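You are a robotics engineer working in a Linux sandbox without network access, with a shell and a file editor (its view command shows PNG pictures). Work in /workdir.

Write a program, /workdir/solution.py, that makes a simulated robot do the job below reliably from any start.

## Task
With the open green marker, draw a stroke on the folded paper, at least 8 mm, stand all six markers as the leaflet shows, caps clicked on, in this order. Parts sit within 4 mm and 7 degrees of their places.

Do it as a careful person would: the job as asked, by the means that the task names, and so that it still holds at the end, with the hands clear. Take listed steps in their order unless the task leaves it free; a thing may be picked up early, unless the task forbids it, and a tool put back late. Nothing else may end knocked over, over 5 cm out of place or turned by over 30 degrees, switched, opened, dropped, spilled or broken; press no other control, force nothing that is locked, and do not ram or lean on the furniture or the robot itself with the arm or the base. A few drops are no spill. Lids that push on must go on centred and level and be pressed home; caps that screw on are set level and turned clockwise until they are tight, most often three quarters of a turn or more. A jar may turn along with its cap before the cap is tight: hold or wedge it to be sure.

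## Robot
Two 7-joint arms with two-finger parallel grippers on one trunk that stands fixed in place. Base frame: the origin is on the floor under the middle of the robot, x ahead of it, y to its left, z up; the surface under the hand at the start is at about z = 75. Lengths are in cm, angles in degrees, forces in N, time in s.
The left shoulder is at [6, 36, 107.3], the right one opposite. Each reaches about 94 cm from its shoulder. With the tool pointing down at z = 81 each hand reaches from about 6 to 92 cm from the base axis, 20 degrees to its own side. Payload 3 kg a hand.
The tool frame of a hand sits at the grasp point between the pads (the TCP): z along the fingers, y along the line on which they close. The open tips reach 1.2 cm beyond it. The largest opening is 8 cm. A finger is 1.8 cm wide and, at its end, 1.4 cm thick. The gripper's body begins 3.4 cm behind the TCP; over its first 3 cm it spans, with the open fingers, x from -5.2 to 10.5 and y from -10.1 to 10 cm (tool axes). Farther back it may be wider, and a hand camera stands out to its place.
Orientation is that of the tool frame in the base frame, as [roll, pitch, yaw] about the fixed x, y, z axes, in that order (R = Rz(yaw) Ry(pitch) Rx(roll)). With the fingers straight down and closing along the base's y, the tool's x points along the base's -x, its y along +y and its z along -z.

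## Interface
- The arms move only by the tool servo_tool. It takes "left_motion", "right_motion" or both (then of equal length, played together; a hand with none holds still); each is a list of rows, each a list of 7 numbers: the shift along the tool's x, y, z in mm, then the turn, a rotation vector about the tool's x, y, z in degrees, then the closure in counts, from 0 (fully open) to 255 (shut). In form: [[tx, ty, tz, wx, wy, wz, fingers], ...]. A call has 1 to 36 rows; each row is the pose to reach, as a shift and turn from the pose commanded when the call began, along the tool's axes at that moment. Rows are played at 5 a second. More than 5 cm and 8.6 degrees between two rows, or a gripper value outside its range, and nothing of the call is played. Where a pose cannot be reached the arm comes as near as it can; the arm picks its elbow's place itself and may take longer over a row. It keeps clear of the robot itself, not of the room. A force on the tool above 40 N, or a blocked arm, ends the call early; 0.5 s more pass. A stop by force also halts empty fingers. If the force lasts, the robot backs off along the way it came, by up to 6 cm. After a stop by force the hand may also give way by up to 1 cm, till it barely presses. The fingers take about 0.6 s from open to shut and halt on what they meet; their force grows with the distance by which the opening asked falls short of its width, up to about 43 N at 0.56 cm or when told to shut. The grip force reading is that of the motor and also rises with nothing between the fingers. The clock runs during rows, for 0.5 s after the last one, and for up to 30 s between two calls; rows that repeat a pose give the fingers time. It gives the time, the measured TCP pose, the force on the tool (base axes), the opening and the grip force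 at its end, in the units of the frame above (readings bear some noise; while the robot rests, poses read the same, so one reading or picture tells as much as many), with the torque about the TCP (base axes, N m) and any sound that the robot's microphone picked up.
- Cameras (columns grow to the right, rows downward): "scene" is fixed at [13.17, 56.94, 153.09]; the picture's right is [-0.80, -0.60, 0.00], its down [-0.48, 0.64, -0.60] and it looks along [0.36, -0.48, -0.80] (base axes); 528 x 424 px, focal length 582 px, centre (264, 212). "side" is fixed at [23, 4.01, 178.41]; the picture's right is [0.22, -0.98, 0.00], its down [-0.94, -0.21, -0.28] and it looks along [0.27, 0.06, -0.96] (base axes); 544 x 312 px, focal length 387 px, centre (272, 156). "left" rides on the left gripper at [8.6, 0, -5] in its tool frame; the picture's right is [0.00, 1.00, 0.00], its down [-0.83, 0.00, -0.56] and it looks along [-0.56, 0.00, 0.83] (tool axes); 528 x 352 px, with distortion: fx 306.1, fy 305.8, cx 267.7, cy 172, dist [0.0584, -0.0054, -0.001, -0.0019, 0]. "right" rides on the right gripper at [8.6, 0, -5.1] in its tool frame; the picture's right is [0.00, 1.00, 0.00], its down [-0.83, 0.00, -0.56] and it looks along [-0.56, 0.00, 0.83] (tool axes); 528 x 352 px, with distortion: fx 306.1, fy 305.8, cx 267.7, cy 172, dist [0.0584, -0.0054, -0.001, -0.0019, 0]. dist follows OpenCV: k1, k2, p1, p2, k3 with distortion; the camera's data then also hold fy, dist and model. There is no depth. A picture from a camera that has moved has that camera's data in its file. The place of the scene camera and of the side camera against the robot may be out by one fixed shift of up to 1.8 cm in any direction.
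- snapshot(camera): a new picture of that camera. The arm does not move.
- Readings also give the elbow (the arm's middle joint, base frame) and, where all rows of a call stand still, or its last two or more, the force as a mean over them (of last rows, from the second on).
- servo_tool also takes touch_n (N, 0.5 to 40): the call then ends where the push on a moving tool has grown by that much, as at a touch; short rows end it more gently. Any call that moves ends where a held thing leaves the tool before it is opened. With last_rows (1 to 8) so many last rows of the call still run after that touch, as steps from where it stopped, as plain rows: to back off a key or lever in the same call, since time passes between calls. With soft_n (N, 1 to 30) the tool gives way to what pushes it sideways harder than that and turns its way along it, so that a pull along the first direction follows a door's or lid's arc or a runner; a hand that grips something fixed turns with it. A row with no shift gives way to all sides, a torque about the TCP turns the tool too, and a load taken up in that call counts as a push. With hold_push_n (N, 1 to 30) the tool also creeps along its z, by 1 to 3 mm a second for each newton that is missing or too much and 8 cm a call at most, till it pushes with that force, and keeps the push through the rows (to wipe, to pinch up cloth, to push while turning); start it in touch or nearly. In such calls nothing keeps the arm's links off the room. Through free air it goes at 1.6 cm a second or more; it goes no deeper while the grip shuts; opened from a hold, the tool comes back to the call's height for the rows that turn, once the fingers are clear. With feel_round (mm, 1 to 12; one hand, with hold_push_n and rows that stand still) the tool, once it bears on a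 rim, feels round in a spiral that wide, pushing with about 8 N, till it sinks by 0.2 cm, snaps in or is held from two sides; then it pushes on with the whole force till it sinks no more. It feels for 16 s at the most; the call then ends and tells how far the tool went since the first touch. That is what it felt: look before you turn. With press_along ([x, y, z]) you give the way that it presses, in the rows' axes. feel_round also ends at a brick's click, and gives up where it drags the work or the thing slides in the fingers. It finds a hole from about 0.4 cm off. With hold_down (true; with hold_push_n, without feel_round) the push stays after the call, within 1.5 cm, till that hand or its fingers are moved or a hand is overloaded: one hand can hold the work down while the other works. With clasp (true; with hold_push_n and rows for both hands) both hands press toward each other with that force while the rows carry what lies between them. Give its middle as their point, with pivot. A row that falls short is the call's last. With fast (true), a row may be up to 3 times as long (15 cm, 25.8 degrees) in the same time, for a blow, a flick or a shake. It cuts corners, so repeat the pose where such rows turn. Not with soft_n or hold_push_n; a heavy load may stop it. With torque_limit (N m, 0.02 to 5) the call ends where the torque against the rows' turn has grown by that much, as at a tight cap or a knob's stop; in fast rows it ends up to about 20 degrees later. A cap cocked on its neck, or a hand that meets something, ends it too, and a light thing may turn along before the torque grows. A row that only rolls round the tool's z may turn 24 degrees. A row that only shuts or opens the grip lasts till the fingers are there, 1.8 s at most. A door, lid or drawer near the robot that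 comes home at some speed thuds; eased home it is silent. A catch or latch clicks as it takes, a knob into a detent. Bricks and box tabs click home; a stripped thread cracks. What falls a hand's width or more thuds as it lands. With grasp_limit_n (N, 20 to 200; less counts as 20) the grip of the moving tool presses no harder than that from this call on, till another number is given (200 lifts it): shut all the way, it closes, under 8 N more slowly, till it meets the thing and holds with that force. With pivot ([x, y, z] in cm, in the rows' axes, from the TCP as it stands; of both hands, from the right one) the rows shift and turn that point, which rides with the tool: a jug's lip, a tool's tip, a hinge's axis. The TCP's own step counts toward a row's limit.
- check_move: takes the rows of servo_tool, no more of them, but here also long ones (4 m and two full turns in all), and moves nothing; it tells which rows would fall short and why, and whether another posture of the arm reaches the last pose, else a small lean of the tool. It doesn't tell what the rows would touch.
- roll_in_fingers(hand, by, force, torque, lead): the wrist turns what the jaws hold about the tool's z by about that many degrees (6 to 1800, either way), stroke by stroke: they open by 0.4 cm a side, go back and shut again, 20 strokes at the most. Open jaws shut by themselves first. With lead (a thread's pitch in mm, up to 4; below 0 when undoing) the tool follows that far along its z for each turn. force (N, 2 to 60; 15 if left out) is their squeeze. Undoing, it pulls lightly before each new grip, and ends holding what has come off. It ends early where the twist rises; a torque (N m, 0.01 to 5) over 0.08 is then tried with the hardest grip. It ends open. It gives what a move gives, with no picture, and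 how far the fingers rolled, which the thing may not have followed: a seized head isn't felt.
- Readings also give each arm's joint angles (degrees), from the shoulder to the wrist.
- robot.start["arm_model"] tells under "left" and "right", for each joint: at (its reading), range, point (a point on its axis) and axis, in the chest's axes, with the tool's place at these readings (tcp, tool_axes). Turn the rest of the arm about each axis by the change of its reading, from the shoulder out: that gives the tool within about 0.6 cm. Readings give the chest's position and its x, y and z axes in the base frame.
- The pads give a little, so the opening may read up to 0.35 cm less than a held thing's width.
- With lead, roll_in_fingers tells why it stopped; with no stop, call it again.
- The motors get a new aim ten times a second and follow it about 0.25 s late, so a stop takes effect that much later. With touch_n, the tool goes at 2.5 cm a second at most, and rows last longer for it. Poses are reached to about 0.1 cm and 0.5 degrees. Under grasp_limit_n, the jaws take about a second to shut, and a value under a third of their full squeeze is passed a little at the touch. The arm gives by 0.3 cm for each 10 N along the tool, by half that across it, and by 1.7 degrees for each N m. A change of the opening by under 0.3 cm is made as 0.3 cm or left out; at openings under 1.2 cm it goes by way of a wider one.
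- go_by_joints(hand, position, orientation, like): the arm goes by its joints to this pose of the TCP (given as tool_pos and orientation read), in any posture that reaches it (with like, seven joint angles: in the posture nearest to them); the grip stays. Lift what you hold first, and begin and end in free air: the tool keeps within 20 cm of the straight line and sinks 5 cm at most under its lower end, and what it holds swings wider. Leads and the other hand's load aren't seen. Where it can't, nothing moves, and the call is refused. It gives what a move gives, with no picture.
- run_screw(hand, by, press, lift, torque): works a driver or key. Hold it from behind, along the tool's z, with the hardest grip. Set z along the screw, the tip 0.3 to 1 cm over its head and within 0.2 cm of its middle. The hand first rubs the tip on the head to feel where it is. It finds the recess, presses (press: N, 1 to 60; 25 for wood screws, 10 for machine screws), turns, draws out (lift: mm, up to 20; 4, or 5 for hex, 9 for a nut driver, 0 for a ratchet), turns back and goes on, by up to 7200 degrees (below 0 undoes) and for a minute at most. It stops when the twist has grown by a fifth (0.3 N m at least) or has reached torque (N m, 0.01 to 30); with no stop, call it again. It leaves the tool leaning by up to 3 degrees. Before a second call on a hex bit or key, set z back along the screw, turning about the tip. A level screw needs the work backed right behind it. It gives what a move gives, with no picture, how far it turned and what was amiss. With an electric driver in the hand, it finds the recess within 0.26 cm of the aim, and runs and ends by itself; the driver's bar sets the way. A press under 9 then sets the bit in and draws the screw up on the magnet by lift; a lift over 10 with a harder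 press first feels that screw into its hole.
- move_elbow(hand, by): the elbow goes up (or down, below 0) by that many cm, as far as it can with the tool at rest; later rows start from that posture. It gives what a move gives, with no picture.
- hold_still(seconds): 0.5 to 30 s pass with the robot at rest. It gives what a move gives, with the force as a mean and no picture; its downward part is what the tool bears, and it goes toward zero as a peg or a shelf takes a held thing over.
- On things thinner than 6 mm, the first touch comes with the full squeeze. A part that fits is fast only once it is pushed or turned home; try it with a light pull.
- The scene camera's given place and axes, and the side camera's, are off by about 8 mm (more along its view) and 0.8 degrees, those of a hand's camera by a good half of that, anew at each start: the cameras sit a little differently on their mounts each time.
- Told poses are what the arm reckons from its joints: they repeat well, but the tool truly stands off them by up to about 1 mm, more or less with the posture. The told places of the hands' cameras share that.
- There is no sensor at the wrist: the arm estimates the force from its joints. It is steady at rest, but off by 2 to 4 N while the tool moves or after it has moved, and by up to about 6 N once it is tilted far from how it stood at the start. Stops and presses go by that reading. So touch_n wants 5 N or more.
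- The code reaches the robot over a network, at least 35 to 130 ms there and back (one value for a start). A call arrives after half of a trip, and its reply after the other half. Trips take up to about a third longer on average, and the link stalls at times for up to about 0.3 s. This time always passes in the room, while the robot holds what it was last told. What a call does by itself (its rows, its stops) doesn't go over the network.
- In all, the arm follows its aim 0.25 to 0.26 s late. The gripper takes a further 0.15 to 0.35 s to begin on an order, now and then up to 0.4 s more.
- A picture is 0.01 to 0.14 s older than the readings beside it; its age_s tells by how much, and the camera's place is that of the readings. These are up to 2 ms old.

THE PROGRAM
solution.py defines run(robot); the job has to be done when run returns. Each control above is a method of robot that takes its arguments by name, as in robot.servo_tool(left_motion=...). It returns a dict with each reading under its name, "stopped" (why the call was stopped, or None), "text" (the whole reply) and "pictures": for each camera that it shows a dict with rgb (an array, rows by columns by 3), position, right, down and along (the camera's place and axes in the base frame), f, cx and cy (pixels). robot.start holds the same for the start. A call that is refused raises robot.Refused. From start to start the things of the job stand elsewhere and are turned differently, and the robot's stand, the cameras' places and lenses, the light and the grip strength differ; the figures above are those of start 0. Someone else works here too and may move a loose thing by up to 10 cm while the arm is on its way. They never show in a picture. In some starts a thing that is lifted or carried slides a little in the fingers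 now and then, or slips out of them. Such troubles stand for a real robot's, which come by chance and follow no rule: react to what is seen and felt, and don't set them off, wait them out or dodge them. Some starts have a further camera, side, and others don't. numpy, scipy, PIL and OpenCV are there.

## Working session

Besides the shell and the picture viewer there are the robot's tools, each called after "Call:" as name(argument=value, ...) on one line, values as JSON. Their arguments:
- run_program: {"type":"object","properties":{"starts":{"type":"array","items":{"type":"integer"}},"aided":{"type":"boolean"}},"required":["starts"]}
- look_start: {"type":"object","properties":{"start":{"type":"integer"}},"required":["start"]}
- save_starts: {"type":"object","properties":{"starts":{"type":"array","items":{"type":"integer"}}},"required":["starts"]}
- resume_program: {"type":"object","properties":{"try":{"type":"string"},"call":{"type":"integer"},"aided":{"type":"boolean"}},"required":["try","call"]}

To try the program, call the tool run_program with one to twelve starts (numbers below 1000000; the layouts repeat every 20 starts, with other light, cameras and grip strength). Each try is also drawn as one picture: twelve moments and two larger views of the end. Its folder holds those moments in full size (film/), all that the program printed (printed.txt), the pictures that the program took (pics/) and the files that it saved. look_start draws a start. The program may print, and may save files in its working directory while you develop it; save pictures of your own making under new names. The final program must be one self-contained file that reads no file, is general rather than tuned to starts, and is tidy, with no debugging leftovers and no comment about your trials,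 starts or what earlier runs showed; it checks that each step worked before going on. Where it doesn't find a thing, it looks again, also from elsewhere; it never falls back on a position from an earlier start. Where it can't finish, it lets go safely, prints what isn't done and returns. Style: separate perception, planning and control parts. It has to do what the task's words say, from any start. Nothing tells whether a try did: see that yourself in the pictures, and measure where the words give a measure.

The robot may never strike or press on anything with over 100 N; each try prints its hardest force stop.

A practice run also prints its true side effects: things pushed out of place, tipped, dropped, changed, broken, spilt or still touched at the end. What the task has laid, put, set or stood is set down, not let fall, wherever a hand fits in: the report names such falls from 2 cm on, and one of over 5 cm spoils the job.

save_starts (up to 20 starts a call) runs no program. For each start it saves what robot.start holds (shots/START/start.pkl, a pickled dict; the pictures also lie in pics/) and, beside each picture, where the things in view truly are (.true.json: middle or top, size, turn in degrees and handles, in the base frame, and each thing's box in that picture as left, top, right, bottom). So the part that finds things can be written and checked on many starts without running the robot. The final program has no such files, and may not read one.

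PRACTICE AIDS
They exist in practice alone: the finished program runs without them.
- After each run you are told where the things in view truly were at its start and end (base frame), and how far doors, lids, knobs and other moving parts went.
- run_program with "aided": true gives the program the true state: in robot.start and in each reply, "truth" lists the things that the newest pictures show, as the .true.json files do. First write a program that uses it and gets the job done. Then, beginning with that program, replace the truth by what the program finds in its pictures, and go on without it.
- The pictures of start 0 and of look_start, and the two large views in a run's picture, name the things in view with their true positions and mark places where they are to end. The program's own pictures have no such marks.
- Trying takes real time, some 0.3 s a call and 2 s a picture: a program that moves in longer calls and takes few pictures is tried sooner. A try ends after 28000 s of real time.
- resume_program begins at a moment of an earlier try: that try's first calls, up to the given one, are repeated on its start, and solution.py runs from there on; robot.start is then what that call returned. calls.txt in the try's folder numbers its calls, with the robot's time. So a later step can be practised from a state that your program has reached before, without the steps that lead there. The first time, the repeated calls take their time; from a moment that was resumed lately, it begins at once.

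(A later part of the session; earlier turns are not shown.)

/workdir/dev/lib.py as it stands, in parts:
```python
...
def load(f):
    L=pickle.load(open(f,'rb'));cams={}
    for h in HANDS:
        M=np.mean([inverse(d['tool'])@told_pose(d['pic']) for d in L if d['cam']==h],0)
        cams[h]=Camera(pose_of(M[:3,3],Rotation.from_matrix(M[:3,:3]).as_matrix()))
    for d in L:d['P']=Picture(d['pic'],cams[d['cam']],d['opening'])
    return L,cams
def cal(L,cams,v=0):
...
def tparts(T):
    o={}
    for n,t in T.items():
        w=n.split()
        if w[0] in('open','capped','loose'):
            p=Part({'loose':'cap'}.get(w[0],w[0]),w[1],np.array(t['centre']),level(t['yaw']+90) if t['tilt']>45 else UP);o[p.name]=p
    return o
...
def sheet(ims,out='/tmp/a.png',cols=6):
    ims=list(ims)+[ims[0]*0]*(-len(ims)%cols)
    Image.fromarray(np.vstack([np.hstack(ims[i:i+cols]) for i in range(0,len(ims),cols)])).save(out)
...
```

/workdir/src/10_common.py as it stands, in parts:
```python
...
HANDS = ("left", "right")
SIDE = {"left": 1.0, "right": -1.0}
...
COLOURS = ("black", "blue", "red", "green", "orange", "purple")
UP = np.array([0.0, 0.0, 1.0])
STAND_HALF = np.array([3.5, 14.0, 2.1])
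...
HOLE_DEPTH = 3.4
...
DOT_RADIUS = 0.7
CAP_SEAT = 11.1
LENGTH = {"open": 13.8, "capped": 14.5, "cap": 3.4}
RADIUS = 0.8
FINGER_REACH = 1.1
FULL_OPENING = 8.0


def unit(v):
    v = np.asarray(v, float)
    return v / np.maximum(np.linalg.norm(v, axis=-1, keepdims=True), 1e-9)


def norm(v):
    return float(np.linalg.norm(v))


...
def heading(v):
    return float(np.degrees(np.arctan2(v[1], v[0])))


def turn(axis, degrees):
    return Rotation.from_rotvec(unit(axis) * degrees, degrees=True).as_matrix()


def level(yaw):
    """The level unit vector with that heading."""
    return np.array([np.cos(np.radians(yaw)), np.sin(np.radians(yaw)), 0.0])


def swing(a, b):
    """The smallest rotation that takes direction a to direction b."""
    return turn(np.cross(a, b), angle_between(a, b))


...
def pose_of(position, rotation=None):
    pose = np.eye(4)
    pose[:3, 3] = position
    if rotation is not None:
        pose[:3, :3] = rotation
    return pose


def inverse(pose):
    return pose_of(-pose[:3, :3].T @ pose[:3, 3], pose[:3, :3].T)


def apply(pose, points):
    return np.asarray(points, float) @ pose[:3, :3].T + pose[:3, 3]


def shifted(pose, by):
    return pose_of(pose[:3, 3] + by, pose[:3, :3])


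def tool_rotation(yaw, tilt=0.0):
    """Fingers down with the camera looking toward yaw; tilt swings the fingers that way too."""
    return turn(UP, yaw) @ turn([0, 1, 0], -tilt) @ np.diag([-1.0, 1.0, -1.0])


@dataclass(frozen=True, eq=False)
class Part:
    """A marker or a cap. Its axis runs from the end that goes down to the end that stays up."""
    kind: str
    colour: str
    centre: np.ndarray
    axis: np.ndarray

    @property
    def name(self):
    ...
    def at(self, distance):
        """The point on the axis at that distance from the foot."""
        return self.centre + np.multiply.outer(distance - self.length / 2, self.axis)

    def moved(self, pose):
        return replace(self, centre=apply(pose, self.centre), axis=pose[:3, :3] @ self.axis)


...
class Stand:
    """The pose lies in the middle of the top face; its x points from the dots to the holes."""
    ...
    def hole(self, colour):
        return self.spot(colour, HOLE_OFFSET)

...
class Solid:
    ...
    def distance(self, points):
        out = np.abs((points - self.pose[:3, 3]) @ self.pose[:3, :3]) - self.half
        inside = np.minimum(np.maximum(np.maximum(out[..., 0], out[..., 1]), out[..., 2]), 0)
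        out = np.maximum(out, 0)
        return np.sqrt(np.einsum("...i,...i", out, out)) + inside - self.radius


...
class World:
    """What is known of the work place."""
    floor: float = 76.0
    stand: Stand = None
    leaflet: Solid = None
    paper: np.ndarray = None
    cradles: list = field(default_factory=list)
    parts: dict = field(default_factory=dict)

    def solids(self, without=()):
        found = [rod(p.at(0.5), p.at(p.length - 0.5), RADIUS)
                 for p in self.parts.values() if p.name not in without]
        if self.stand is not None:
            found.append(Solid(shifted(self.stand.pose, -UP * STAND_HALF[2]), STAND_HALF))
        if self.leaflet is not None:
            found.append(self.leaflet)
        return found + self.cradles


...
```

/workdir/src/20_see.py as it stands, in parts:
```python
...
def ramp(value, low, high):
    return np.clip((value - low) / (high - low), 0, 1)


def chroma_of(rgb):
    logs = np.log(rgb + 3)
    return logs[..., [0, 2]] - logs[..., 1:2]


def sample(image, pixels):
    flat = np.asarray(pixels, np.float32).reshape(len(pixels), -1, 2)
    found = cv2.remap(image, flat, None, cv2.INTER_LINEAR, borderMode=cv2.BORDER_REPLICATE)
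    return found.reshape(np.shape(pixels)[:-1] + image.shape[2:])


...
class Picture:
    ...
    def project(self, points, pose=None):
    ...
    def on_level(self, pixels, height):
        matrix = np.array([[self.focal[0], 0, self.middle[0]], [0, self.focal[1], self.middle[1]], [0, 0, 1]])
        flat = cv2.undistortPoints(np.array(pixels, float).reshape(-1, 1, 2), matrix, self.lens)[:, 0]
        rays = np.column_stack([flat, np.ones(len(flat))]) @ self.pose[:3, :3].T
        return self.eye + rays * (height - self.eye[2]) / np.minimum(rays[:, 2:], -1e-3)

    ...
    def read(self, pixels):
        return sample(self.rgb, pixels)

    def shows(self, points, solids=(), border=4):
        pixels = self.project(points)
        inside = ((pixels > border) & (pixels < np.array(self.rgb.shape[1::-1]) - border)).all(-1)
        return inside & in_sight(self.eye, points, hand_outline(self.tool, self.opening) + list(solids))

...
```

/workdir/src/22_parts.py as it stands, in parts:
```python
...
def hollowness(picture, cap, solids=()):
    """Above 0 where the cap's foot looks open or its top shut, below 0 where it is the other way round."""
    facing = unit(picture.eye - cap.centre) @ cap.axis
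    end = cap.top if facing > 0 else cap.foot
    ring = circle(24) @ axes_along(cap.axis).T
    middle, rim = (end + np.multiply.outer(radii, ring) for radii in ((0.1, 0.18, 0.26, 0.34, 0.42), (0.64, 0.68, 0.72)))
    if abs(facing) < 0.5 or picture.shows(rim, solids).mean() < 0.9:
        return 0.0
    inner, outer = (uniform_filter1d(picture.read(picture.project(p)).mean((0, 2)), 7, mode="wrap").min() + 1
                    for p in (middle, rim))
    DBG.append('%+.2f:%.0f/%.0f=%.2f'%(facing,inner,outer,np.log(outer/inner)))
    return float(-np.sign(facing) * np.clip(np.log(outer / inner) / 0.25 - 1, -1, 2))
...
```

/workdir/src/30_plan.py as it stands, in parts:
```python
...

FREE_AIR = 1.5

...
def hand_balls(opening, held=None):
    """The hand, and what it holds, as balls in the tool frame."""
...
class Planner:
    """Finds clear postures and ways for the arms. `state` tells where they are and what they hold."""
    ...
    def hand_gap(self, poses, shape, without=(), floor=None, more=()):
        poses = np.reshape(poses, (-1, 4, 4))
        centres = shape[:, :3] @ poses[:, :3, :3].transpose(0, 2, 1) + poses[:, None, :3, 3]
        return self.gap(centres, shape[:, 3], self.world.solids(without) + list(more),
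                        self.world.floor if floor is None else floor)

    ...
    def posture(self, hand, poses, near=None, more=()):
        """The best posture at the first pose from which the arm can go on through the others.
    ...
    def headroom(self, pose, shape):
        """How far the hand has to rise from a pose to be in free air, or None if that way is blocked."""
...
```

```bash
cd /workdir && python3 - <<'E'
s=open('/workdir/src/22_parts.py').read()
a=s.index('    inner, outer = (uniform_filter1d(picture.read(picture.project(p)).mean((0, 2))')
s=s[:a]+'''    inner, outer = (np.percentile(uniform_filter1d(picture.read(picture.project(p)).mean((0, 2)), 7, mode="wrap"),
                                  [0, 50]) + 1 for p in (middle, rim))
    return float(-np.sign(facing) * np.clip(np.log(outer / inner).mean() / 0.22 - 1, -1, 2))
'''
open('/workdir/src/22_parts.py','w').write(s)
s=open('/workdir/src/10_common.py').read()
s=s.replace('''@dataclass(frozen=True, eq=False)
class Solid:''','''@dataclass(frozen=True, eq=False)
class Paper:
    """The pose's x runs along the long side. `paleness` lies between that of the paper and the board."""
    pose: np.ndarray
    paleness: float


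@dataclass(frozen=True, eq=False)
class Solid:''').replace('paper: np.ndarray = None','paper: Paper = None')
s=s.replace('CAP_SEAT = 11.1\n','CAP_SEAT = 11.1\nBOARD_THICKNESS = 0.9\nPAPER_SIZE = (12.4, 7.4)\nLEAFLET_WIDTH = 42.0\nLEAFLET_LEAN = 22.0\n')
open('/workdir/src/10_common.py','w').write(s)
E
cat > src/24_flat.py <<'E'


# ---- The paper, the stroke and the leaflet ----

def top_view(picture, frame, xs, ys):
    """A grid of places in a frame's x-y plane, and the picture's colours there."""
    spots = apply(frame, np.stack(np.meshgrid(xs, ys, [0.0], indexing="ij"), -1)[:, :, 0])
    return spots, sample(cv2.GaussianBlur(picture.rgb, (0, 0), 0.8), picture.project(spots))


def paleness(picture, rgb):
    """About 0 for white and grey in any light, less for the greenish board and the yellowish table."""
    return (chroma_of(rgb) - picture.camera.cast).mean(-1)


def spot_paper(picture, floor, solids):
    pitch = 0.2
    ticks = np.arange(-26, 26, pitch)
    spots, rgb = top_view(picture, pose_of(picture.on_level(picture.middle, floor)[0]), ticks, ticks)
    pale, seen = paleness(picture, cv2.GaussianBlur(rgb, (0, 0), 1.5)), picture.shows(spots, solids)
    board = np.median(pale[seen])
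    for margin in (0.045, 0.03, 0.06, 0.075):
        mask = cv2.medianBlur((seen & (pale > board + margin)).astype(np.uint8), 5)
        mask = cv2.morphologyEx(mask, cv2.MORPH_OPEN, cv2.getStructuringElement(cv2.MORPH_ELLIPSE, (19, 19)))
        for contour in cv2.findContours(mask, cv2.RETR_EXTERNAL, cv2.CHAIN_APPROX_NONE)[0]:
            rim = spots[contour[:, 0, 1], contour[:, 0, 0], :2].astype(np.float32)
            middle, sides, yaw = cv2.minAreaRect(rim)
            if np.allclose(sorted(sides)[::-1], PAPER_SIZE, rtol=0.2) and cv2.contourArea(rim) > 0.8 * np.prod(sides):
                inside = cv2.fillPoly(np.zeros_like(mask), [contour], 1) > 0
                pose = pose_of([*middle, floor], turn(UP, yaw if sides[0] > sides[1] else yaw + 90))
                return Paper(pose, float(board + np.median(pale[inside])) / 2)
    return None


def is_paper(picture, paper, spot, solids):
    """Whether what shows round a spot looks like the paper on all sides."""
    ticks = np.linspace(-2.2, 2.2, 30)
    spots, rgb = top_view(picture, pose_of(spot, paper.pose[:3, :3]), ticks, ticks)
    seen = picture.shows(spots, solids)
    thirds = itertools.product(np.split(np.arange(30), 3), repeat=2)
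    patches = [rgb[np.ix_(*part)][seen[np.ix_(*part)]] for part in thirds]
    votes = [paleness(picture, patch.mean(0)) > paper.paleness for patch in patches if len(patch) > 25]
    return len(votes) >= 3 and np.mean(votes) > 0.8


def stroke_length(picture, spot, colour, solids):
    """The length of the longest mark of that colour near a spot on the paper."""
    ticks = np.arange(-3, 3, 0.04)
    spots, rgb = top_view(picture, pose_of(spot), ticks, ticks)
    seen = picture.shows(spots, solids)
    if not seen.any():
        return 0.0
    tint = (chroma_of(rgb) - np.median(chroma_of(rgb[seen]), axis=0))
    inked = seen & (tint @ unit(CHROMA[colour][0]) > np.maximum(0.33, 0.85 * np.linalg.norm(tint, axis=-1)))
    contours = cv2.findContours(inked.astype(np.uint8), cv2.RETR_EXTERNAL, cv2.CHAIN_APPROX_NONE)[0]
    return max((0.04 * np.ptp(cv2.minAreaRect(contour)[1]) for contour in contours), default=0.0)


def leaflet_room(foot, width):
    """The room taken by a leaflet that leans back from a lower edge along the pose's y."""
    return Solid(foot @ pose_of([0, 0, 0], turn([0, 1, 0], LEAFLET_LEAN)) @ pose_of([9.5, 0, 14]),
                 np.array([10, width / 2, 16.5]))


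def spot_leaflet(picture, stand):
    """Finds the leaflet by its lower edge, where the yellowish table ends behind the stand."""
    pitch, best, found = 0.5, 0.3, None
    xs, ys = np.arange(6, 36, pitch), np.arange(-42, 42, pitch)
    for yaw in np.arange(-30, 31, 1.0):
        frame = stand.pose @ pose_of([0, 0, -2 * STAND_HALF[2] - BOARD_THICKNESS], turn(UP, yaw))
        spots, rgb = top_view(picture, frame, xs, ys)
        blue, seen = chroma_of(rgb)[..., 1], picture.shows(spots)
        edge = np.where(seen[2:] & seen[:-2], 1.3 * ramp(blue[2:] - blue[:-2], 0.03, 0.13) - 0.3, 0)
        score = uniform_filter1d(edge, int(LEAFLET_WIDTH / pitch), axis=1, mode="constant")
        i, j = np.unravel_index(score.argmax(), score.shape)
        if score[i, j] > best:
            best, found = score[i, j], leaflet_room(frame @ pose_of([xs[i + 1], ys[j], 0]), LEAFLET_WIDTH + 6)
    print(best)
    return found
E
cat > dev/t5.py <<'E'
from lib import *
ims=[]
for f in sorted(glob.glob('runs/00[45]*/log.pkl')):
    L,cams=load(f);S=cal(L,cams);T=L[-1]['truth']
    for d in L:
        P=d['P'];W=World(stand=S[d['cam']])
        if d['name']=='over':
            p=spot_paper(P,W.stand.floor,W.solids());print(f,d['cam'],p and (p.pose[:3,3]-T['folded paper']['centre'],heading(p.pose[:3,0]),p.paleness),P.shows(np.array(T['folded paper']['corners'])))
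        if d['name']=='leaflet':
            t0=time.time();l=spot_leaflet(P,W.stand);print(time.time()-t0,T['marker stand leaflet']['yaw']+90,l and heading(l.pose[:3,1])-90)
            im=np.ascontiguousarray((P.rgb*1.4).clip(0,255).astype('uint8'))
            if l:cv2.polylines(im,[P.project(apply(l.pose,[[-9.5,-21,5],[-9.5,-21,-14],[-9.5,0,-14],[-9.5,21,-14],[-9.5,21,5]])).astype('int32')],0,(255,0,255))
            ims.append(im)
sheet(ims,cols=3)
E
python3 dev/t5.py; sed -i '/^    print(best)$/d' src/24_flat.py
```

```text
runs/004_start11/log.pkl left (array([ 0.01, -0.04, -0.09]), 180.0, -0.035183336734771725) [ True  True  True  True]
0.99999994
0.37927746772766113 4.0 4.116863171488916
runs/004_start11/log.pkl right (array([ 0.  ,  0.08, -0.1 ]), 180.0, -0.03459313154220581) [ True  True  True  True]
runs/005_start14/log.pkl left (array([-0.08, -0.05, -0.15]), 180.0, -0.037075575590133664) [ True  True  True  True]
0.99999994
0.37905192375183105 5.0 4.109916798370861
runs/005_start14/log.pkl right (array([-0.09,  0.06, -0.09]), 180.0, -0.03319939613342285) [ True  True  True  True]
runs/005_start16/log.pkl left (array([-0.01, -0.05, -0.07]), 0.0, -0.03388896226882934) [ True  True  True  True]
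0.99999994
0.3775320053100586 -10.0 -10.124717531829518
runs/005_start16/log.pkl right (array([ 0.01, -0.08, -0.08]), 180.0, -0.03746404886245727) [ True  True  True  True]
runs/005_start18/log.pkl left (array([0.9 , 0.05, 0.04]), 180.0, -0.03928216934204101) [ True  True False False]
0.99999994
0.38089990615844727 -17.0 -17.385897438956576
runs/005_start18/log.pkl right (array([ 0.54,  0.04, -0.04]), 180.0, -0.04561045408248901) [ True  True False False]
runs/005_start5/log.pkl left (array([ 0.06, -0.02, -0.01]), 180.0, -0.04063674449920654) [ True  True  True  True]
0.99999994
0.3767974376678467 3.0 2.0160419509661835
runs/005_start5/log.pkl right (array([-0.03, -0.02, -0.05]), 180.0, -0.03650900363922119) [ True  True  True  True]
runs/005_start9/log.pkl left (array([-0.06, -0.13, -0.08]), 180.0, -0.03754797220230102) [ True  True  True  True]
0.99999994
0.5191543102264404 7.0 6.027184597283565
runs/005_start9/log.pkl right (array([ 0.02, -0.01, -0.05]), 180.0, -0.04124071836471557) [ True  True  True  True]
```

View /tmp/a.png

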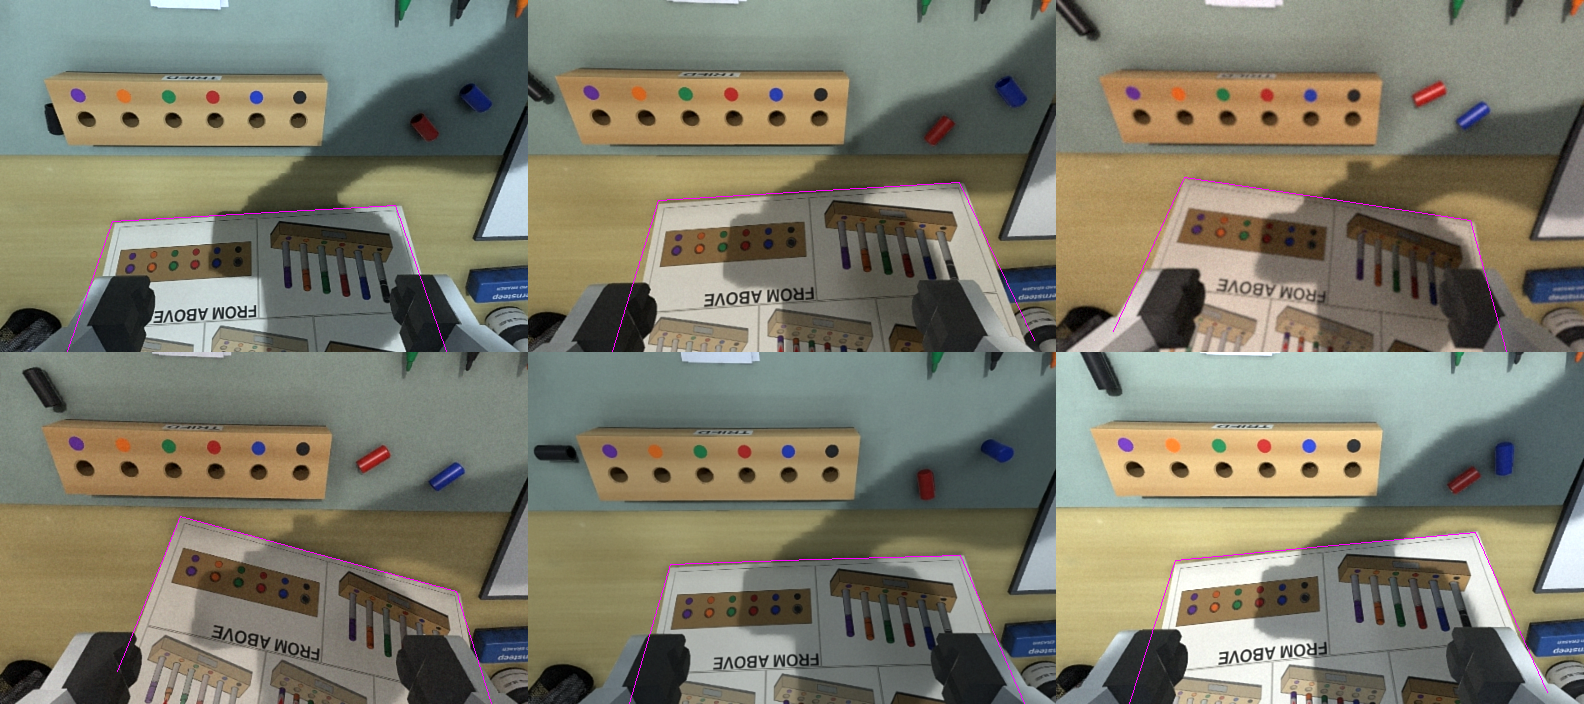

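```bash
cd /workdir && sed -i 's/^LEAFLET_LEAN = 22.0/LEAFLET_LEAN = 19.0/' src/10_common.py && cat >> src/30_plan.py <<'E'

    def approach(self, hand, poses, shape, more=()):
        """The way down to the first pose: its cost, the posture in free air, and how far it then sinks."""
        rise = self.headroom(poses[0], shape)
        found = rise is not None and self.posture(hand, [shifted(poses[0], rise * UP), *poses], more=more)
        return (*found, rise) if found and found[0] < MOST_STRAIN else None
E
sed -i 's/^FREE_AIR = 1.5/FREE_AIR = 1.5\nMOST_STRAIN = 7.5/' src/30_plan.py
cat > src/32_grasp.py <<'E'


# ---- Grasps, and the ways to put a part where it belongs ----

RELEASE_OPENING = 2.9
HOVER = 0.9


@dataclass(frozen=True, eq=False)
class Grasp:
    """The tool's pose, the part in the tool frame, and the opening with which the fingers come."""
    pose: np.ndarray
    held: Part
    opening: float
    cost: float


@dataclass(frozen=True, eq=False)
class Delivery:
    """Tool poses from which a part's place is looked at, over it, and with the part in it."""
    before: np.ndarray
    over: np.ndarray
    seated: np.ndarray
    cost: float


def gripped_width(held):
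    return held.length if abs(held.axis[1]) > 0.7 else 2 * RADIUS


def is_deliverable(held):
    """A part can be put in place if its top points to the camera's side or to the palm."""
    return held.axis @ unit([1, 0, -1]) > 0.4


def tool_placing(held, goal, rotation):
    """The tool pose, turned as little as can be from a rotation, that puts a held part at a goal."""
    rotation = swing(rotation @ held.axis, goal.axis) @ rotation
    return pose_of(goal.centre - rotation @ held.centre, rotation)


def grips(part):
    """Points to grip and tool rotations, each with a cost."""
    if abs(part.axis[2]) > 0.7:
        return [(part.centre + UP * (part.length / 2 - 1.1), tool_rotation(yaw, tilt), abs(tilt) / 30)
                for tilt in (0, 40, -40) for yaw in range(0, 360, 30)]
    yaw = heading(part.axis)
    slope = swing(level(yaw), part.axis)
    places = (1.8, 2.5, 1.1) if part.kind == "cap" else (7.5, 6.6, 8.4)
    found = [(part.at(place), slope @ tool_rotation(yaw + about, tilt), 0.7 * rank + abs(tilt) / 20)
             for rank, place in enumerate(places) for about in (180, 0) for tilt in (0, 12, 22, -12)]
    if part.kind == "cap":
        found += [(part.centre, tool_rotation(yaw + about, tilt), 1 + abs(tilt) / 20)
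                  for about in (90, -90) for tilt in (0, 15, -15, -30)]
    return found


def seat_of(part, world):
    """The part where it belongs, and how deep it goes in there."""
    if part.kind != "cap":
        foot = world.stand.hole(part.colour) - HOLE_DEPTH * UP
        return replace(part, centre=foot + UP * part.length / 2, axis=UP), HOLE_DEPTH
    marker = world.parts[part.colour + " marker"]
    return replace(part, centre=marker.at(CAP_SEAT + part.length / 2), axis=marker.axis), marker.length - CAP_SEAT


class Handling:
    """Chooses how parts are gripped, brought to their places and laid down."""

    def __init__(self, planner):
        self.planner = planner
        self.world = planner.world

    def grasps(self, part):
        """The grasps that touch nothing else, the cheapest first."""
        floor = self.world.floor - BOARD_THICKNESS * (part.lowest < self.world.floor - BOARD_THICKNESS / 2)
        found = []
        for point, rotation, cost in grips(part):
            tips = FINGER_REACH * abs(rotation[2, 2]) + 0.9 * abs(rotation[2, 0])
            pose = pose_of(point + UP * max(0, floor + 0.25 + tips - point[2]), rotation)
            held = part.moved(inverse(pose))
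            for play in (1.7, 1.1, 0.7):
                opening = gripped_width(held) + play
                gap = self.planner.hand_gap(pose, hand_balls(opening), [part.name], floor - 0.3)[0]
                if gap > 0.15:
                    found.append(Grasp(pose, held, opening, cost + (1.7 - play) + max(0, 0.5 - gap)))
                    break
        return sorted(found, key=lambda grasp: grasp.cost)

    def hands_for(self, point):
        return sorted(HANDS, key=lambda hand: -SIDE[hand] * point[1])

    def reachable(self, hand, grasps):
        """Those of the grasps that an arm can come down to, the cheapest first."""
        found = []
        for grasp in grasps:
            way = self.planner.approach(hand, [grasp.pose], hand_balls(grasp.opening))
            if way:
                found.append(replace(grasp, cost=grasp.cost + 0.3 * way[0]))
                if len(found) >= 8:
                    break
        return sorted(found, key=lambda grasp: grasp.cost)

    def delivery(self, hand, held):
        goal, depth = seat_of(held, self.world)
        empty, loaded = hand_balls(RELEASE_OPENING), hand_balls(2 * RADIUS, held)
        best = None
        for back in (9, 5) if held.kind == "cap" else (14, 10, 6):
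            for yaw in range(0, 360, 30) if held.axis[2] < -0.8 else (0, 6, -6, 12, -12, 20, -20, 30, -30, 42, -42):
                seated = tool_placing(held, goal, tool_rotation(self.world.stand.yaw + 180 + yaw))
                over = shifted(seated, (depth + HOVER) * goal.axis)
                before, away = over @ pose_of([0, 0, -back]), seated @ pose_of([0, 0, -5])
                gap = self.planner.hand_gap([over, seated, away], empty, [held.colour + " marker"]).min()
                way = gap > 0.25 and self.planner.approach(hand, [before, over, seated, away], loaded)
                if way:
                    cost = way[0] + abs(yaw) / 40 * (held.axis[2] >= -0.8) + 3 * max(0, 0.8 - gap)
                    if best is None or cost < best.cost:
                        best = Delivery(before, over, seated, cost)
            if best and best.cost < 5:
                break
        return best

    def direct(self, part):
        """A hand and a grasp with which a part can go straight to its place, or None."""
        grasps = [grasp for grasp in self.grasps(part) if is_deliverable(grasp.held)]
        for hand in self.hands_for(part.centre):
            options = []
            for grasp in self.reachable(hand, grasps)[:5]:
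                delivery = self.delivery(hand, grasp.held)
                if delivery:
                    options.append((grasp.cost + 0.4 * delivery.cost, grasp))
                    if delivery.cost < 4:
                        break
            if options:
                return hand, min(options, key=lambda option: option[0])[1]
        return None

    def free_spots(self, near, without=()):
        """Places on the board with room round them, the nearest first."""
        world = self.world
        spots = apply(world.board, [[x, y, 0] for x in np.arange(-11, 11.1, 2) for y in np.arange(-32, 32.1, 2)])
        room = np.min([solid.distance(spots + UP) for solid in world.solids(without)], axis=0)
        if world.paper is not None:
            room = np.minimum(room, Solid(world.paper.pose, np.array([*PAPER_SIZE, 0]) / 2).distance(spots) + 2)
        cost = np.linalg.norm(spots - near, axis=1) + 5 * np.maximum(0, 6.5 - room)
        chosen = []
        for spot in spots[np.argsort(cost)][room[np.argsort(cost)] > 3]:
            if all(norm(spot - other) > 3.5 for other in chosen):
                chosen.append(spot)
        return chosen

    def lay_downs(self, hand, held, near):
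        """Tool poses that set a held part on the board, each with the part as it then rests."""
        shape = hand_balls(gripped_width(held) + 1.3)
        for spot in self.free_spots(near, [held.name])[:12]:
            for yaw in (0, 45, -45, 90, -90, 135, -135, 180):
                if abs(held.axis[2]) > 0.9:
                    rest = replace(held, centre=spot + UP * held.length / 2, axis=-np.sign(held.axis[2]) * UP)
                else:
                    rest = replace(held, centre=spot + UP * RADIUS, axis=level(yaw))
                pose = tool_placing(held, rest, tool_rotation(yaw - heading(tool_rotation(0) @ held.axis)))
                drop = max(0.1, self.world.floor + 0.25 - (apply(pose, shape[:, :3])[:, 2] - shape[:, 3]).min())
                pose = shifted(pose, drop * UP)
                clear = min(solid.distance(rest.spine).min() for solid in self.world.solids([held.name])) > 2.5
                if (drop < 1.3 and clear and self.planner.hand_gap(pose, shape, [held.name], 0)[0] > 0.6
                        and self.planner.approach(hand, [pose], shape)):
                    yield pose, rest

    def better_place(self, hand, held, near):
        """Where to set a held part down so that it can then go straight to its place, or None."""
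        tries = itertools.islice(self.lay_downs(hand, held, near), 12)
        return next(((pose, rest) for pose, rest in tries if self.direct(rest)), None)

    def indirect(self, part):
        """A hand and a grasp with which a part can be moved to a better place, or None."""
        grasps = [grasp for grasp in self.grasps(part) if grasp.held.axis[2] < 0.9]
        for hand in self.hands_for(part.centre):
            for grasp in self.reachable(hand, grasps)[:4]:
                if self.better_place(hand, grasp.held, part.centre):
                    return hand, grasp
        return None
E
python3 - <<'E'
s=open('/workdir/src/10_common.py').read()
s=s.replace('    stand: Stand = None\n','    board: np.ndarray = None\n    stand: Stand = None\n')
s=s.replace('BOARD_THICKNESS = 0.9\n','BOARD_THICKNESS = 0.9\nBOARD_OFFSET = -9.0\n')
open('/workdir/src/10_common.py','w').write(s)
E
cat > dev/t6.py <<'E'
from lib import *
import json
class St:
    held={h:None for h in HANDS}
    def joints(s,h):return np.array([0,-10,0,125,0,60,0.])
    def opening(s,h):return 8.
for k in map(int,sys.argv[1:]):
    S=pickle.load(open(f'shots/{k}/start.pkl','rb'));T={}
    for f in glob.glob(f'shots/{k}/**/*.true.json',recursive=True):
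        j=json.load(open(f))
        for t in (j if isinstance(j,list) else j.get('things',j.get('truth'))):T[t['name']]=t
    c=np.array(T['marker stand']['centre']);W=World(floor=75.9,stand=Stand(pose_of(c+UP*2.1),COLOURS),parts=tparts(T),board=pose_of([c[0]-9,c[1],75.9]),paper=Paper(pose_of([c[0]-16,c[1],75.9]),0))
    for col,y in zip(('green','black','orange','purple','red','blue'),(21,26.5,32,-21,-26.5,-32)):
        p=Part('capped' if col=='purple' else 'open',col,np.array([c[0]-15.6,c[1]+y,77.5]),level(0));W.parts[p.name]=p
        W.cradles+=[Solid(pose_of(p.at(s)-.75*UP),np.array([.45,1.3,.85])) for s in(2.5,9.5)]
    l=T['marker stand leaflet'];R=turn(UP,l['yaw']+90);W.leaflet=leaflet_room(pose_of(np.array([*l['centre'][:2],75])-R[:,0]*9.65,R),48)
    P=Planner(S,W,St());H=Handling(P);out=[]
    def do(n,p):
        t0=time.time();r=H.direct(p)
        if r:
            d=H.delivery(r[0],r[1].held);a=np.degrees(np.arctan2(-r[1].held.axis[2],r[1].held.axis[0]))
            return '%s %s a%.0f g%.1f '%(n[:3],r[0][0],a,r[1].cost)+('d%.1f y%.0f b%.0f'%(d.cost,heading(d.seated[:3,2]),norm((d.before-d.over)[:3,3])) if d else 'FLAKY')+(' %.0fs'%(time.time()-t0) if time.time()-t0>3 else '')
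        r=H.indirect(p)
        return '%s %s %.0fs'%(n[:3],'IND %s %s g%.1f'%(r[0][0],r[1].held.axis.round(1),r[1].cost) if r else 'NONE',time.time()-t0)
    for col in('green','orange','blue','red','black','purple'):
        n=col+' marker';out.append(do(n,W.parts[n]));W.parts[n]=seat_of(W.parts[n],W)[0]
    print(k,c[:2],' | '.join(out));out=[]
    for n,p in list(W.parts.items()):
        if p.kind=='cap':out+=[do(n,q) for q in ([p,replace(p,axis=-p.axis)] if p.axis[2]<.5 else [p])]
    print('     ',' | '.join(out),flush=True)
E
export OMP_NUM_THREADS=1 OPENBLAS_NUM_THREADS=1; (timeout 550 python3 dev/t6.py 0 1 2 3 4 5 6 7 8 9 > /tmp/o1 2>&1 &  timeout 550 python3 dev/t6.py 10 11 12 13 14 15 16 17 18 19 > /tmp/o2 2>&1; wait); cat /tmp/o1 /tmp/o2
```

```text
Traceback (most recent call last):
  File "/workdir/dev/t6.py", line 16, in <module>
    l=T['marker stand leaflet'];R=turn(UP,l['yaw']+90);W.leaflet=leaflet_room(pose_of(np.array([*l['centre'][:2],75])-R[:,0]*9.65,R),48)
      ~^^^^^^^^^^^^^^^^^^^^^^^^
KeyError: 'marker stand leaflet'
10 [53.  1.] gre l a-0 g0.6 d1.9 y0 b14 | ora l a12 g1.1 d0.7 y0 b14 | blu r a-0 g1.0 d2.0 y0 b14 | red r a12 g0.9 d0.7 y0 b14 | bla l a12 g1.0 d1.9 y6 b14 | pur r a-0 g0.8 d2.6 y0 b14
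      bla IND r [0. 1. 0.] g1.1 1s | bla IND r [-0. -1.  0.] g1.1 1s | blu l a-0 g0.1 d0.8 y6 b9 | blu l a-0 g0.2 d0.8 y6 b9 | red l a-0 g0.1 d0.7 y0 b9 | red IND l [-1. -0.  0.] g0.1 1s | gre r a-0 g0.1 d0.7 y-0 b9 | gre r a-0 g0.1 d0.7 y-0 b9 | ora r a-0 g0.5 d0.8 y-0 b9 | ora r a-0 g0.5 d0.8 y-0 b9
Traceback (most recent call last):
  File "/workdir/dev/t6.py", line 16, in <module>
    l=T['marker stand leaflet'];R=turn(UP,l['yaw']+90);W.leaflet=leaflet_room(pose_of(np.array([*l['centre'][:2],75])-R[:,0]*9.65,R),48)
      ~^^^^^^^^^^^^^^^^^^^^^^^^
KeyError: 'marker stand leaflet'
```

```bash
cd /workdir && sed -i "s/l=T\['marker stand leaflet'\]/l=T.get('marker stand leaflet',dict(yaw=-90,centre=c+[20,10,0]))/" dev/t6.py
export OMP_NUM_THREADS=1 OPENBLAS_NUM_THREADS=1; (timeout 550 python3 dev/t6.py 0 1 2 3 4 5 6 7 8 9 > /tmp/o1 2>&1 &  timeout 550 python3 dev/t6.py 11 12 13 14 15 16 17 18 19 > /tmp/o2 2>&1; wait); cat /tmp/o1 /tmp/o2 | sed -E 's/ a-?0//g; s/ y-?0//g; s/ b(14|9)//g; s/ g0\.[0-9]//g'
```

```text
0 [58.  1.] gre l d1.9 | ora l d1.9 | blu r d1.9 | red r d1.9 | bla l d2.3 | pur r d2.1
      bla r d0.7 | bla r d0.7 | blu l a22 g2.3 d0.6 | blu IND l [ 0. -1.  0.] g1.1 1s | red l d0.7 | red l d0.7 | gre r a90 d0.3 | ora r d0.7 | ora r d0.7
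1 [58. -9.] gre l d2.0 | ora l d2.0 | blu r d1.9 | red r d1.9 | bla l d1.9 | pur r d3.8
      bla r d0.7 | bla r d0.7 | blu l d0.7 | blu l d0.7 | red l d0.7 | red IND l [-1. -0.  0.] 1s | gre r a-12 d0.8 | gre r d0.8 y-6 | ora r d1.0 y-12 | ora r d1.0 y-12
2 [58. -4.] gre l d1.9 | ora l d2.0 | blu r d1.9 | red r d1.9 | bla l d1.9 | pur r d2.8
      bla r d0.7 | bla r d0.7 | blu IND l [-0.  1.  0.] g1.1 1s | blu IND l [ 0. -1.  0.] g1.1 1s | red l d0.7 | red l d0.7 | gre r d0.7 | gre r d0.7 | ora r d0.8 | ora r d0.8
3 [ 63. -14.] gre l d2.1 | ora l d2.4 | blu r d1.9 | red r d2.1 | bla l d1.9 | pur r d3.7
      bla r d0.7 | bla r d0.7 | blu l d0.7 | blu l d0.7 | red NONE 0s | red IND l [-1.   0.  -0.2] g1.7 1s | gre r d0.9 y-6 | gre r d0.9 y-6 | ora r d0.9 y-12 | ora r d0.9 y-12
4 [73. -4.] gre l d2.0 | ora l d2.3 | blu r d1.9 | red r d1.9 | bla l d2.0 | pur r d2.5
      bla r d0.7 | bla r d0.7 | blu l d0.7 | blu l d0.7 | red l a12 d0.6 | red l a-12 g1.0 d0.9 | gre r d0.8 | gre r d0.8 | ora r d0.8 y-6 | ora r d0.8 y-6
5 [68.  1.] gre l d1.9 | ora l d1.9 | blu r d1.9 | red r d1.9 | bla l d2.2 | pur r d2.1
      bla IND r [-1.  0.  0.] 1s | bla r d0.7 | blu l a90 d0.3 | red IND l [-1. -0.  0.] 1s | red l d0.7 | gre r a90 d0.4 | ora r d0.7 | ora r d0.7
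6 [58.  1.] gre l d1.9 | ora l d1.9 | blu r d1.9 | red r d1.9 | bla l d2.3 | pur r d2.1
      bla r d0.7 | bla r d0.7 | blu l d0.7 | blu l d0.7 | red l d0.7 | red l d0.7 | gre r d0.7 | gre r d0.7 | ora r d0.7 | ora r d0.7
7 [68.  6.] gre l d1.9 | ora l d1.9 | blu r d2.1 | red r d2.0 | bla l d2.6 | pur r d1.9
      bla r d0.8 | bla r d0.8 | blu l a-12 g2.1 d0.9 y6 | blu l d0.8 y6 | red l d0.8 y6 | red l d0.8 y6 | gre r d0.7 | gre r d0.7 | ora r d0.7 | ora r d0.7
8 [58.  1.] gre l d1.9 | ora l d1.9 | blu r d1.9 | red r d1.9 | bla l d2.3 | pur r d2.1
      bla IND r [0. 1. 0.] g1.1 1s | bla IND r [ 0. -1.  0.] g1.1 1s | blu l d0.7 | blu l d0.7 | red l a12 g1.7 d0.6 | red l a-12 g2.6 d0.8 | gre r d0.7 | gre r d0.7 | ora r d0.7 | ora r d0.7
9 [73. -4.] gre l d2.0 | ora l d2.3 | blu r d1.9 | red r d1.9 | bla l d2.0 | pur r d2.5
      bla IND r [-1.  0.  0.] 2s | bla r d0.7 | blu l g1.5 d0.7 | blu l g1.1 d0.7 | red l a12 g1.0 d0.6 | red l a-12 g2.6 d1.0 | gre r d0.8 | gre r d0.8 | ora r d0.8 y-6 | ora r d0.8 y-6
11 [73. -4.] gre l d2.0 | ora l d2.3 | blu r d1.9 | red r d1.9 | bla l d2.0 | pur r d2.5
      bla IND r [-0.  1.  0.] g2.1 1s | bla IND r [-0. -1.  0.] g2.1 1s | blu l d0.7 | blu l d0.7 | red l a-12 d0.9 | red l a12 d0.6 | gre r d0.8 | gre r d0.8 | ora r d0.8 y-6 | ora r d0.8 y-6
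12 [63.  1.] gre l d1.9 | ora l d1.9 | blu r d1.9 | red r d1.9 | bla l d2.1 | pur r d2.0
      bla r a-12 g2.0 d0.9 | bla r a12 g1.7 d0.7 | blu l d0.7 | blu l d0.7 | red IND l [0. 1. 0.] g1.1 1s | red IND l [-0. -1.  0.] g1.1 1s | gre r d0.7 | gre r d0.7 | ora r d0.7 | ora r d0.7
13 [58. -4.] gre l d1.9 | ora l d2.0 | blu r d1.9 | red r d1.9 | bla l d1.9 | pur r d2.8
      bla r a-12 g3.5 d0.8 | bla r a12 g2.7 d0.6 | blu l a-12 d0.7 | blu l d0.7 | red l d0.7 | red l d0.7 | gre r d0.7 | gre r d0.7 | ora r d0.8 | ora r d0.8
14 [68.  1.] gre l d1.9 | ora l d1.9 | blu r d1.9 | red r d1.9 | bla l d2.2 | pur r d2.1
      bla r d0.7 | bla r d0.7 | blu l d0.8 y6 | blu l d0.8 y6 | red l d0.7 | red l a-12 d0.8 | gre r d0.7 | gre r d0.7 | ora r d0.7 | ora r d0.7
15 [53. -4.] gre l d2.0 | ora l a12 g1.0 d0.7 | blu r g1.0 d1.9 | red r a12 g1.0 d0.7 | bla l d2.2 | pur r d3.6
      bla r d0.7 | bla r d0.7 | blu l d0.7 | blu l d0.7 | red l d0.7 | red l d0.7 | gre r d0.8 | gre r d0.8 | ora r d1.0 y-12 | ora r d1.0 y-12
16 [63. -9.] gre l d2.0 | ora l d2.0 | blu r d1.9 | red r d1.9 | bla l d1.9 | pur r d2.9
      bla IND r [-1. -0.  0.] 1s | bla r d0.7 | blu l d0.7 | blu l d0.7 | red l d0.7 | red IND l [-1.  0.  0.] 1s | gre r d0.8 y-6 | gre r d0.8 y-6 | ora r d0.9 y-6 | ora r d0.9 y-6
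17 [68. -9.] gre l d2.0 | ora l d2.3 | blu r d1.9 | red r d2.0 | bla l d1.9 | pur r d2.9
      bla r d0.7 | bla r d0.7 | blu l d0.7 | blu l d0.7 | red IND l [-1. -0.  0.] g1.8 1s | red l g1.0 d0.7 | gre r d0.8 y-6 | gre r d0.8 y-6 | ora r d0.9 y-12 | ora r d0.9 y-12
18 [58. -4.] gre l d1.9 | ora l d2.0 | blu r d1.9 | red r d1.9 | bla l d1.9 | pur r d2.8
      bla IND r [-1. -0.  0.] 1s | bla r d0.7 | blu l d0.7 | blu l d0.7 | red l d0.7 | red l d0.7 | gre r d0.7 | gre r d0.7 | ora r d0.8 | ora r d0.8
19 [68.  1.] gre l d1.9 | ora l d1.9 | blu r d1.9 | red r d1.9 | bla l d2.2 | pur r d2.1
      bla r d0.7 | bla r d0.7 | blu l d0.8 y6 | blu l d0.8 y6 | red l d0.7 | red l d0.7 | gre r d0.7 | gre r d0.7 | ora r d0.7 | ora r d0.7
```

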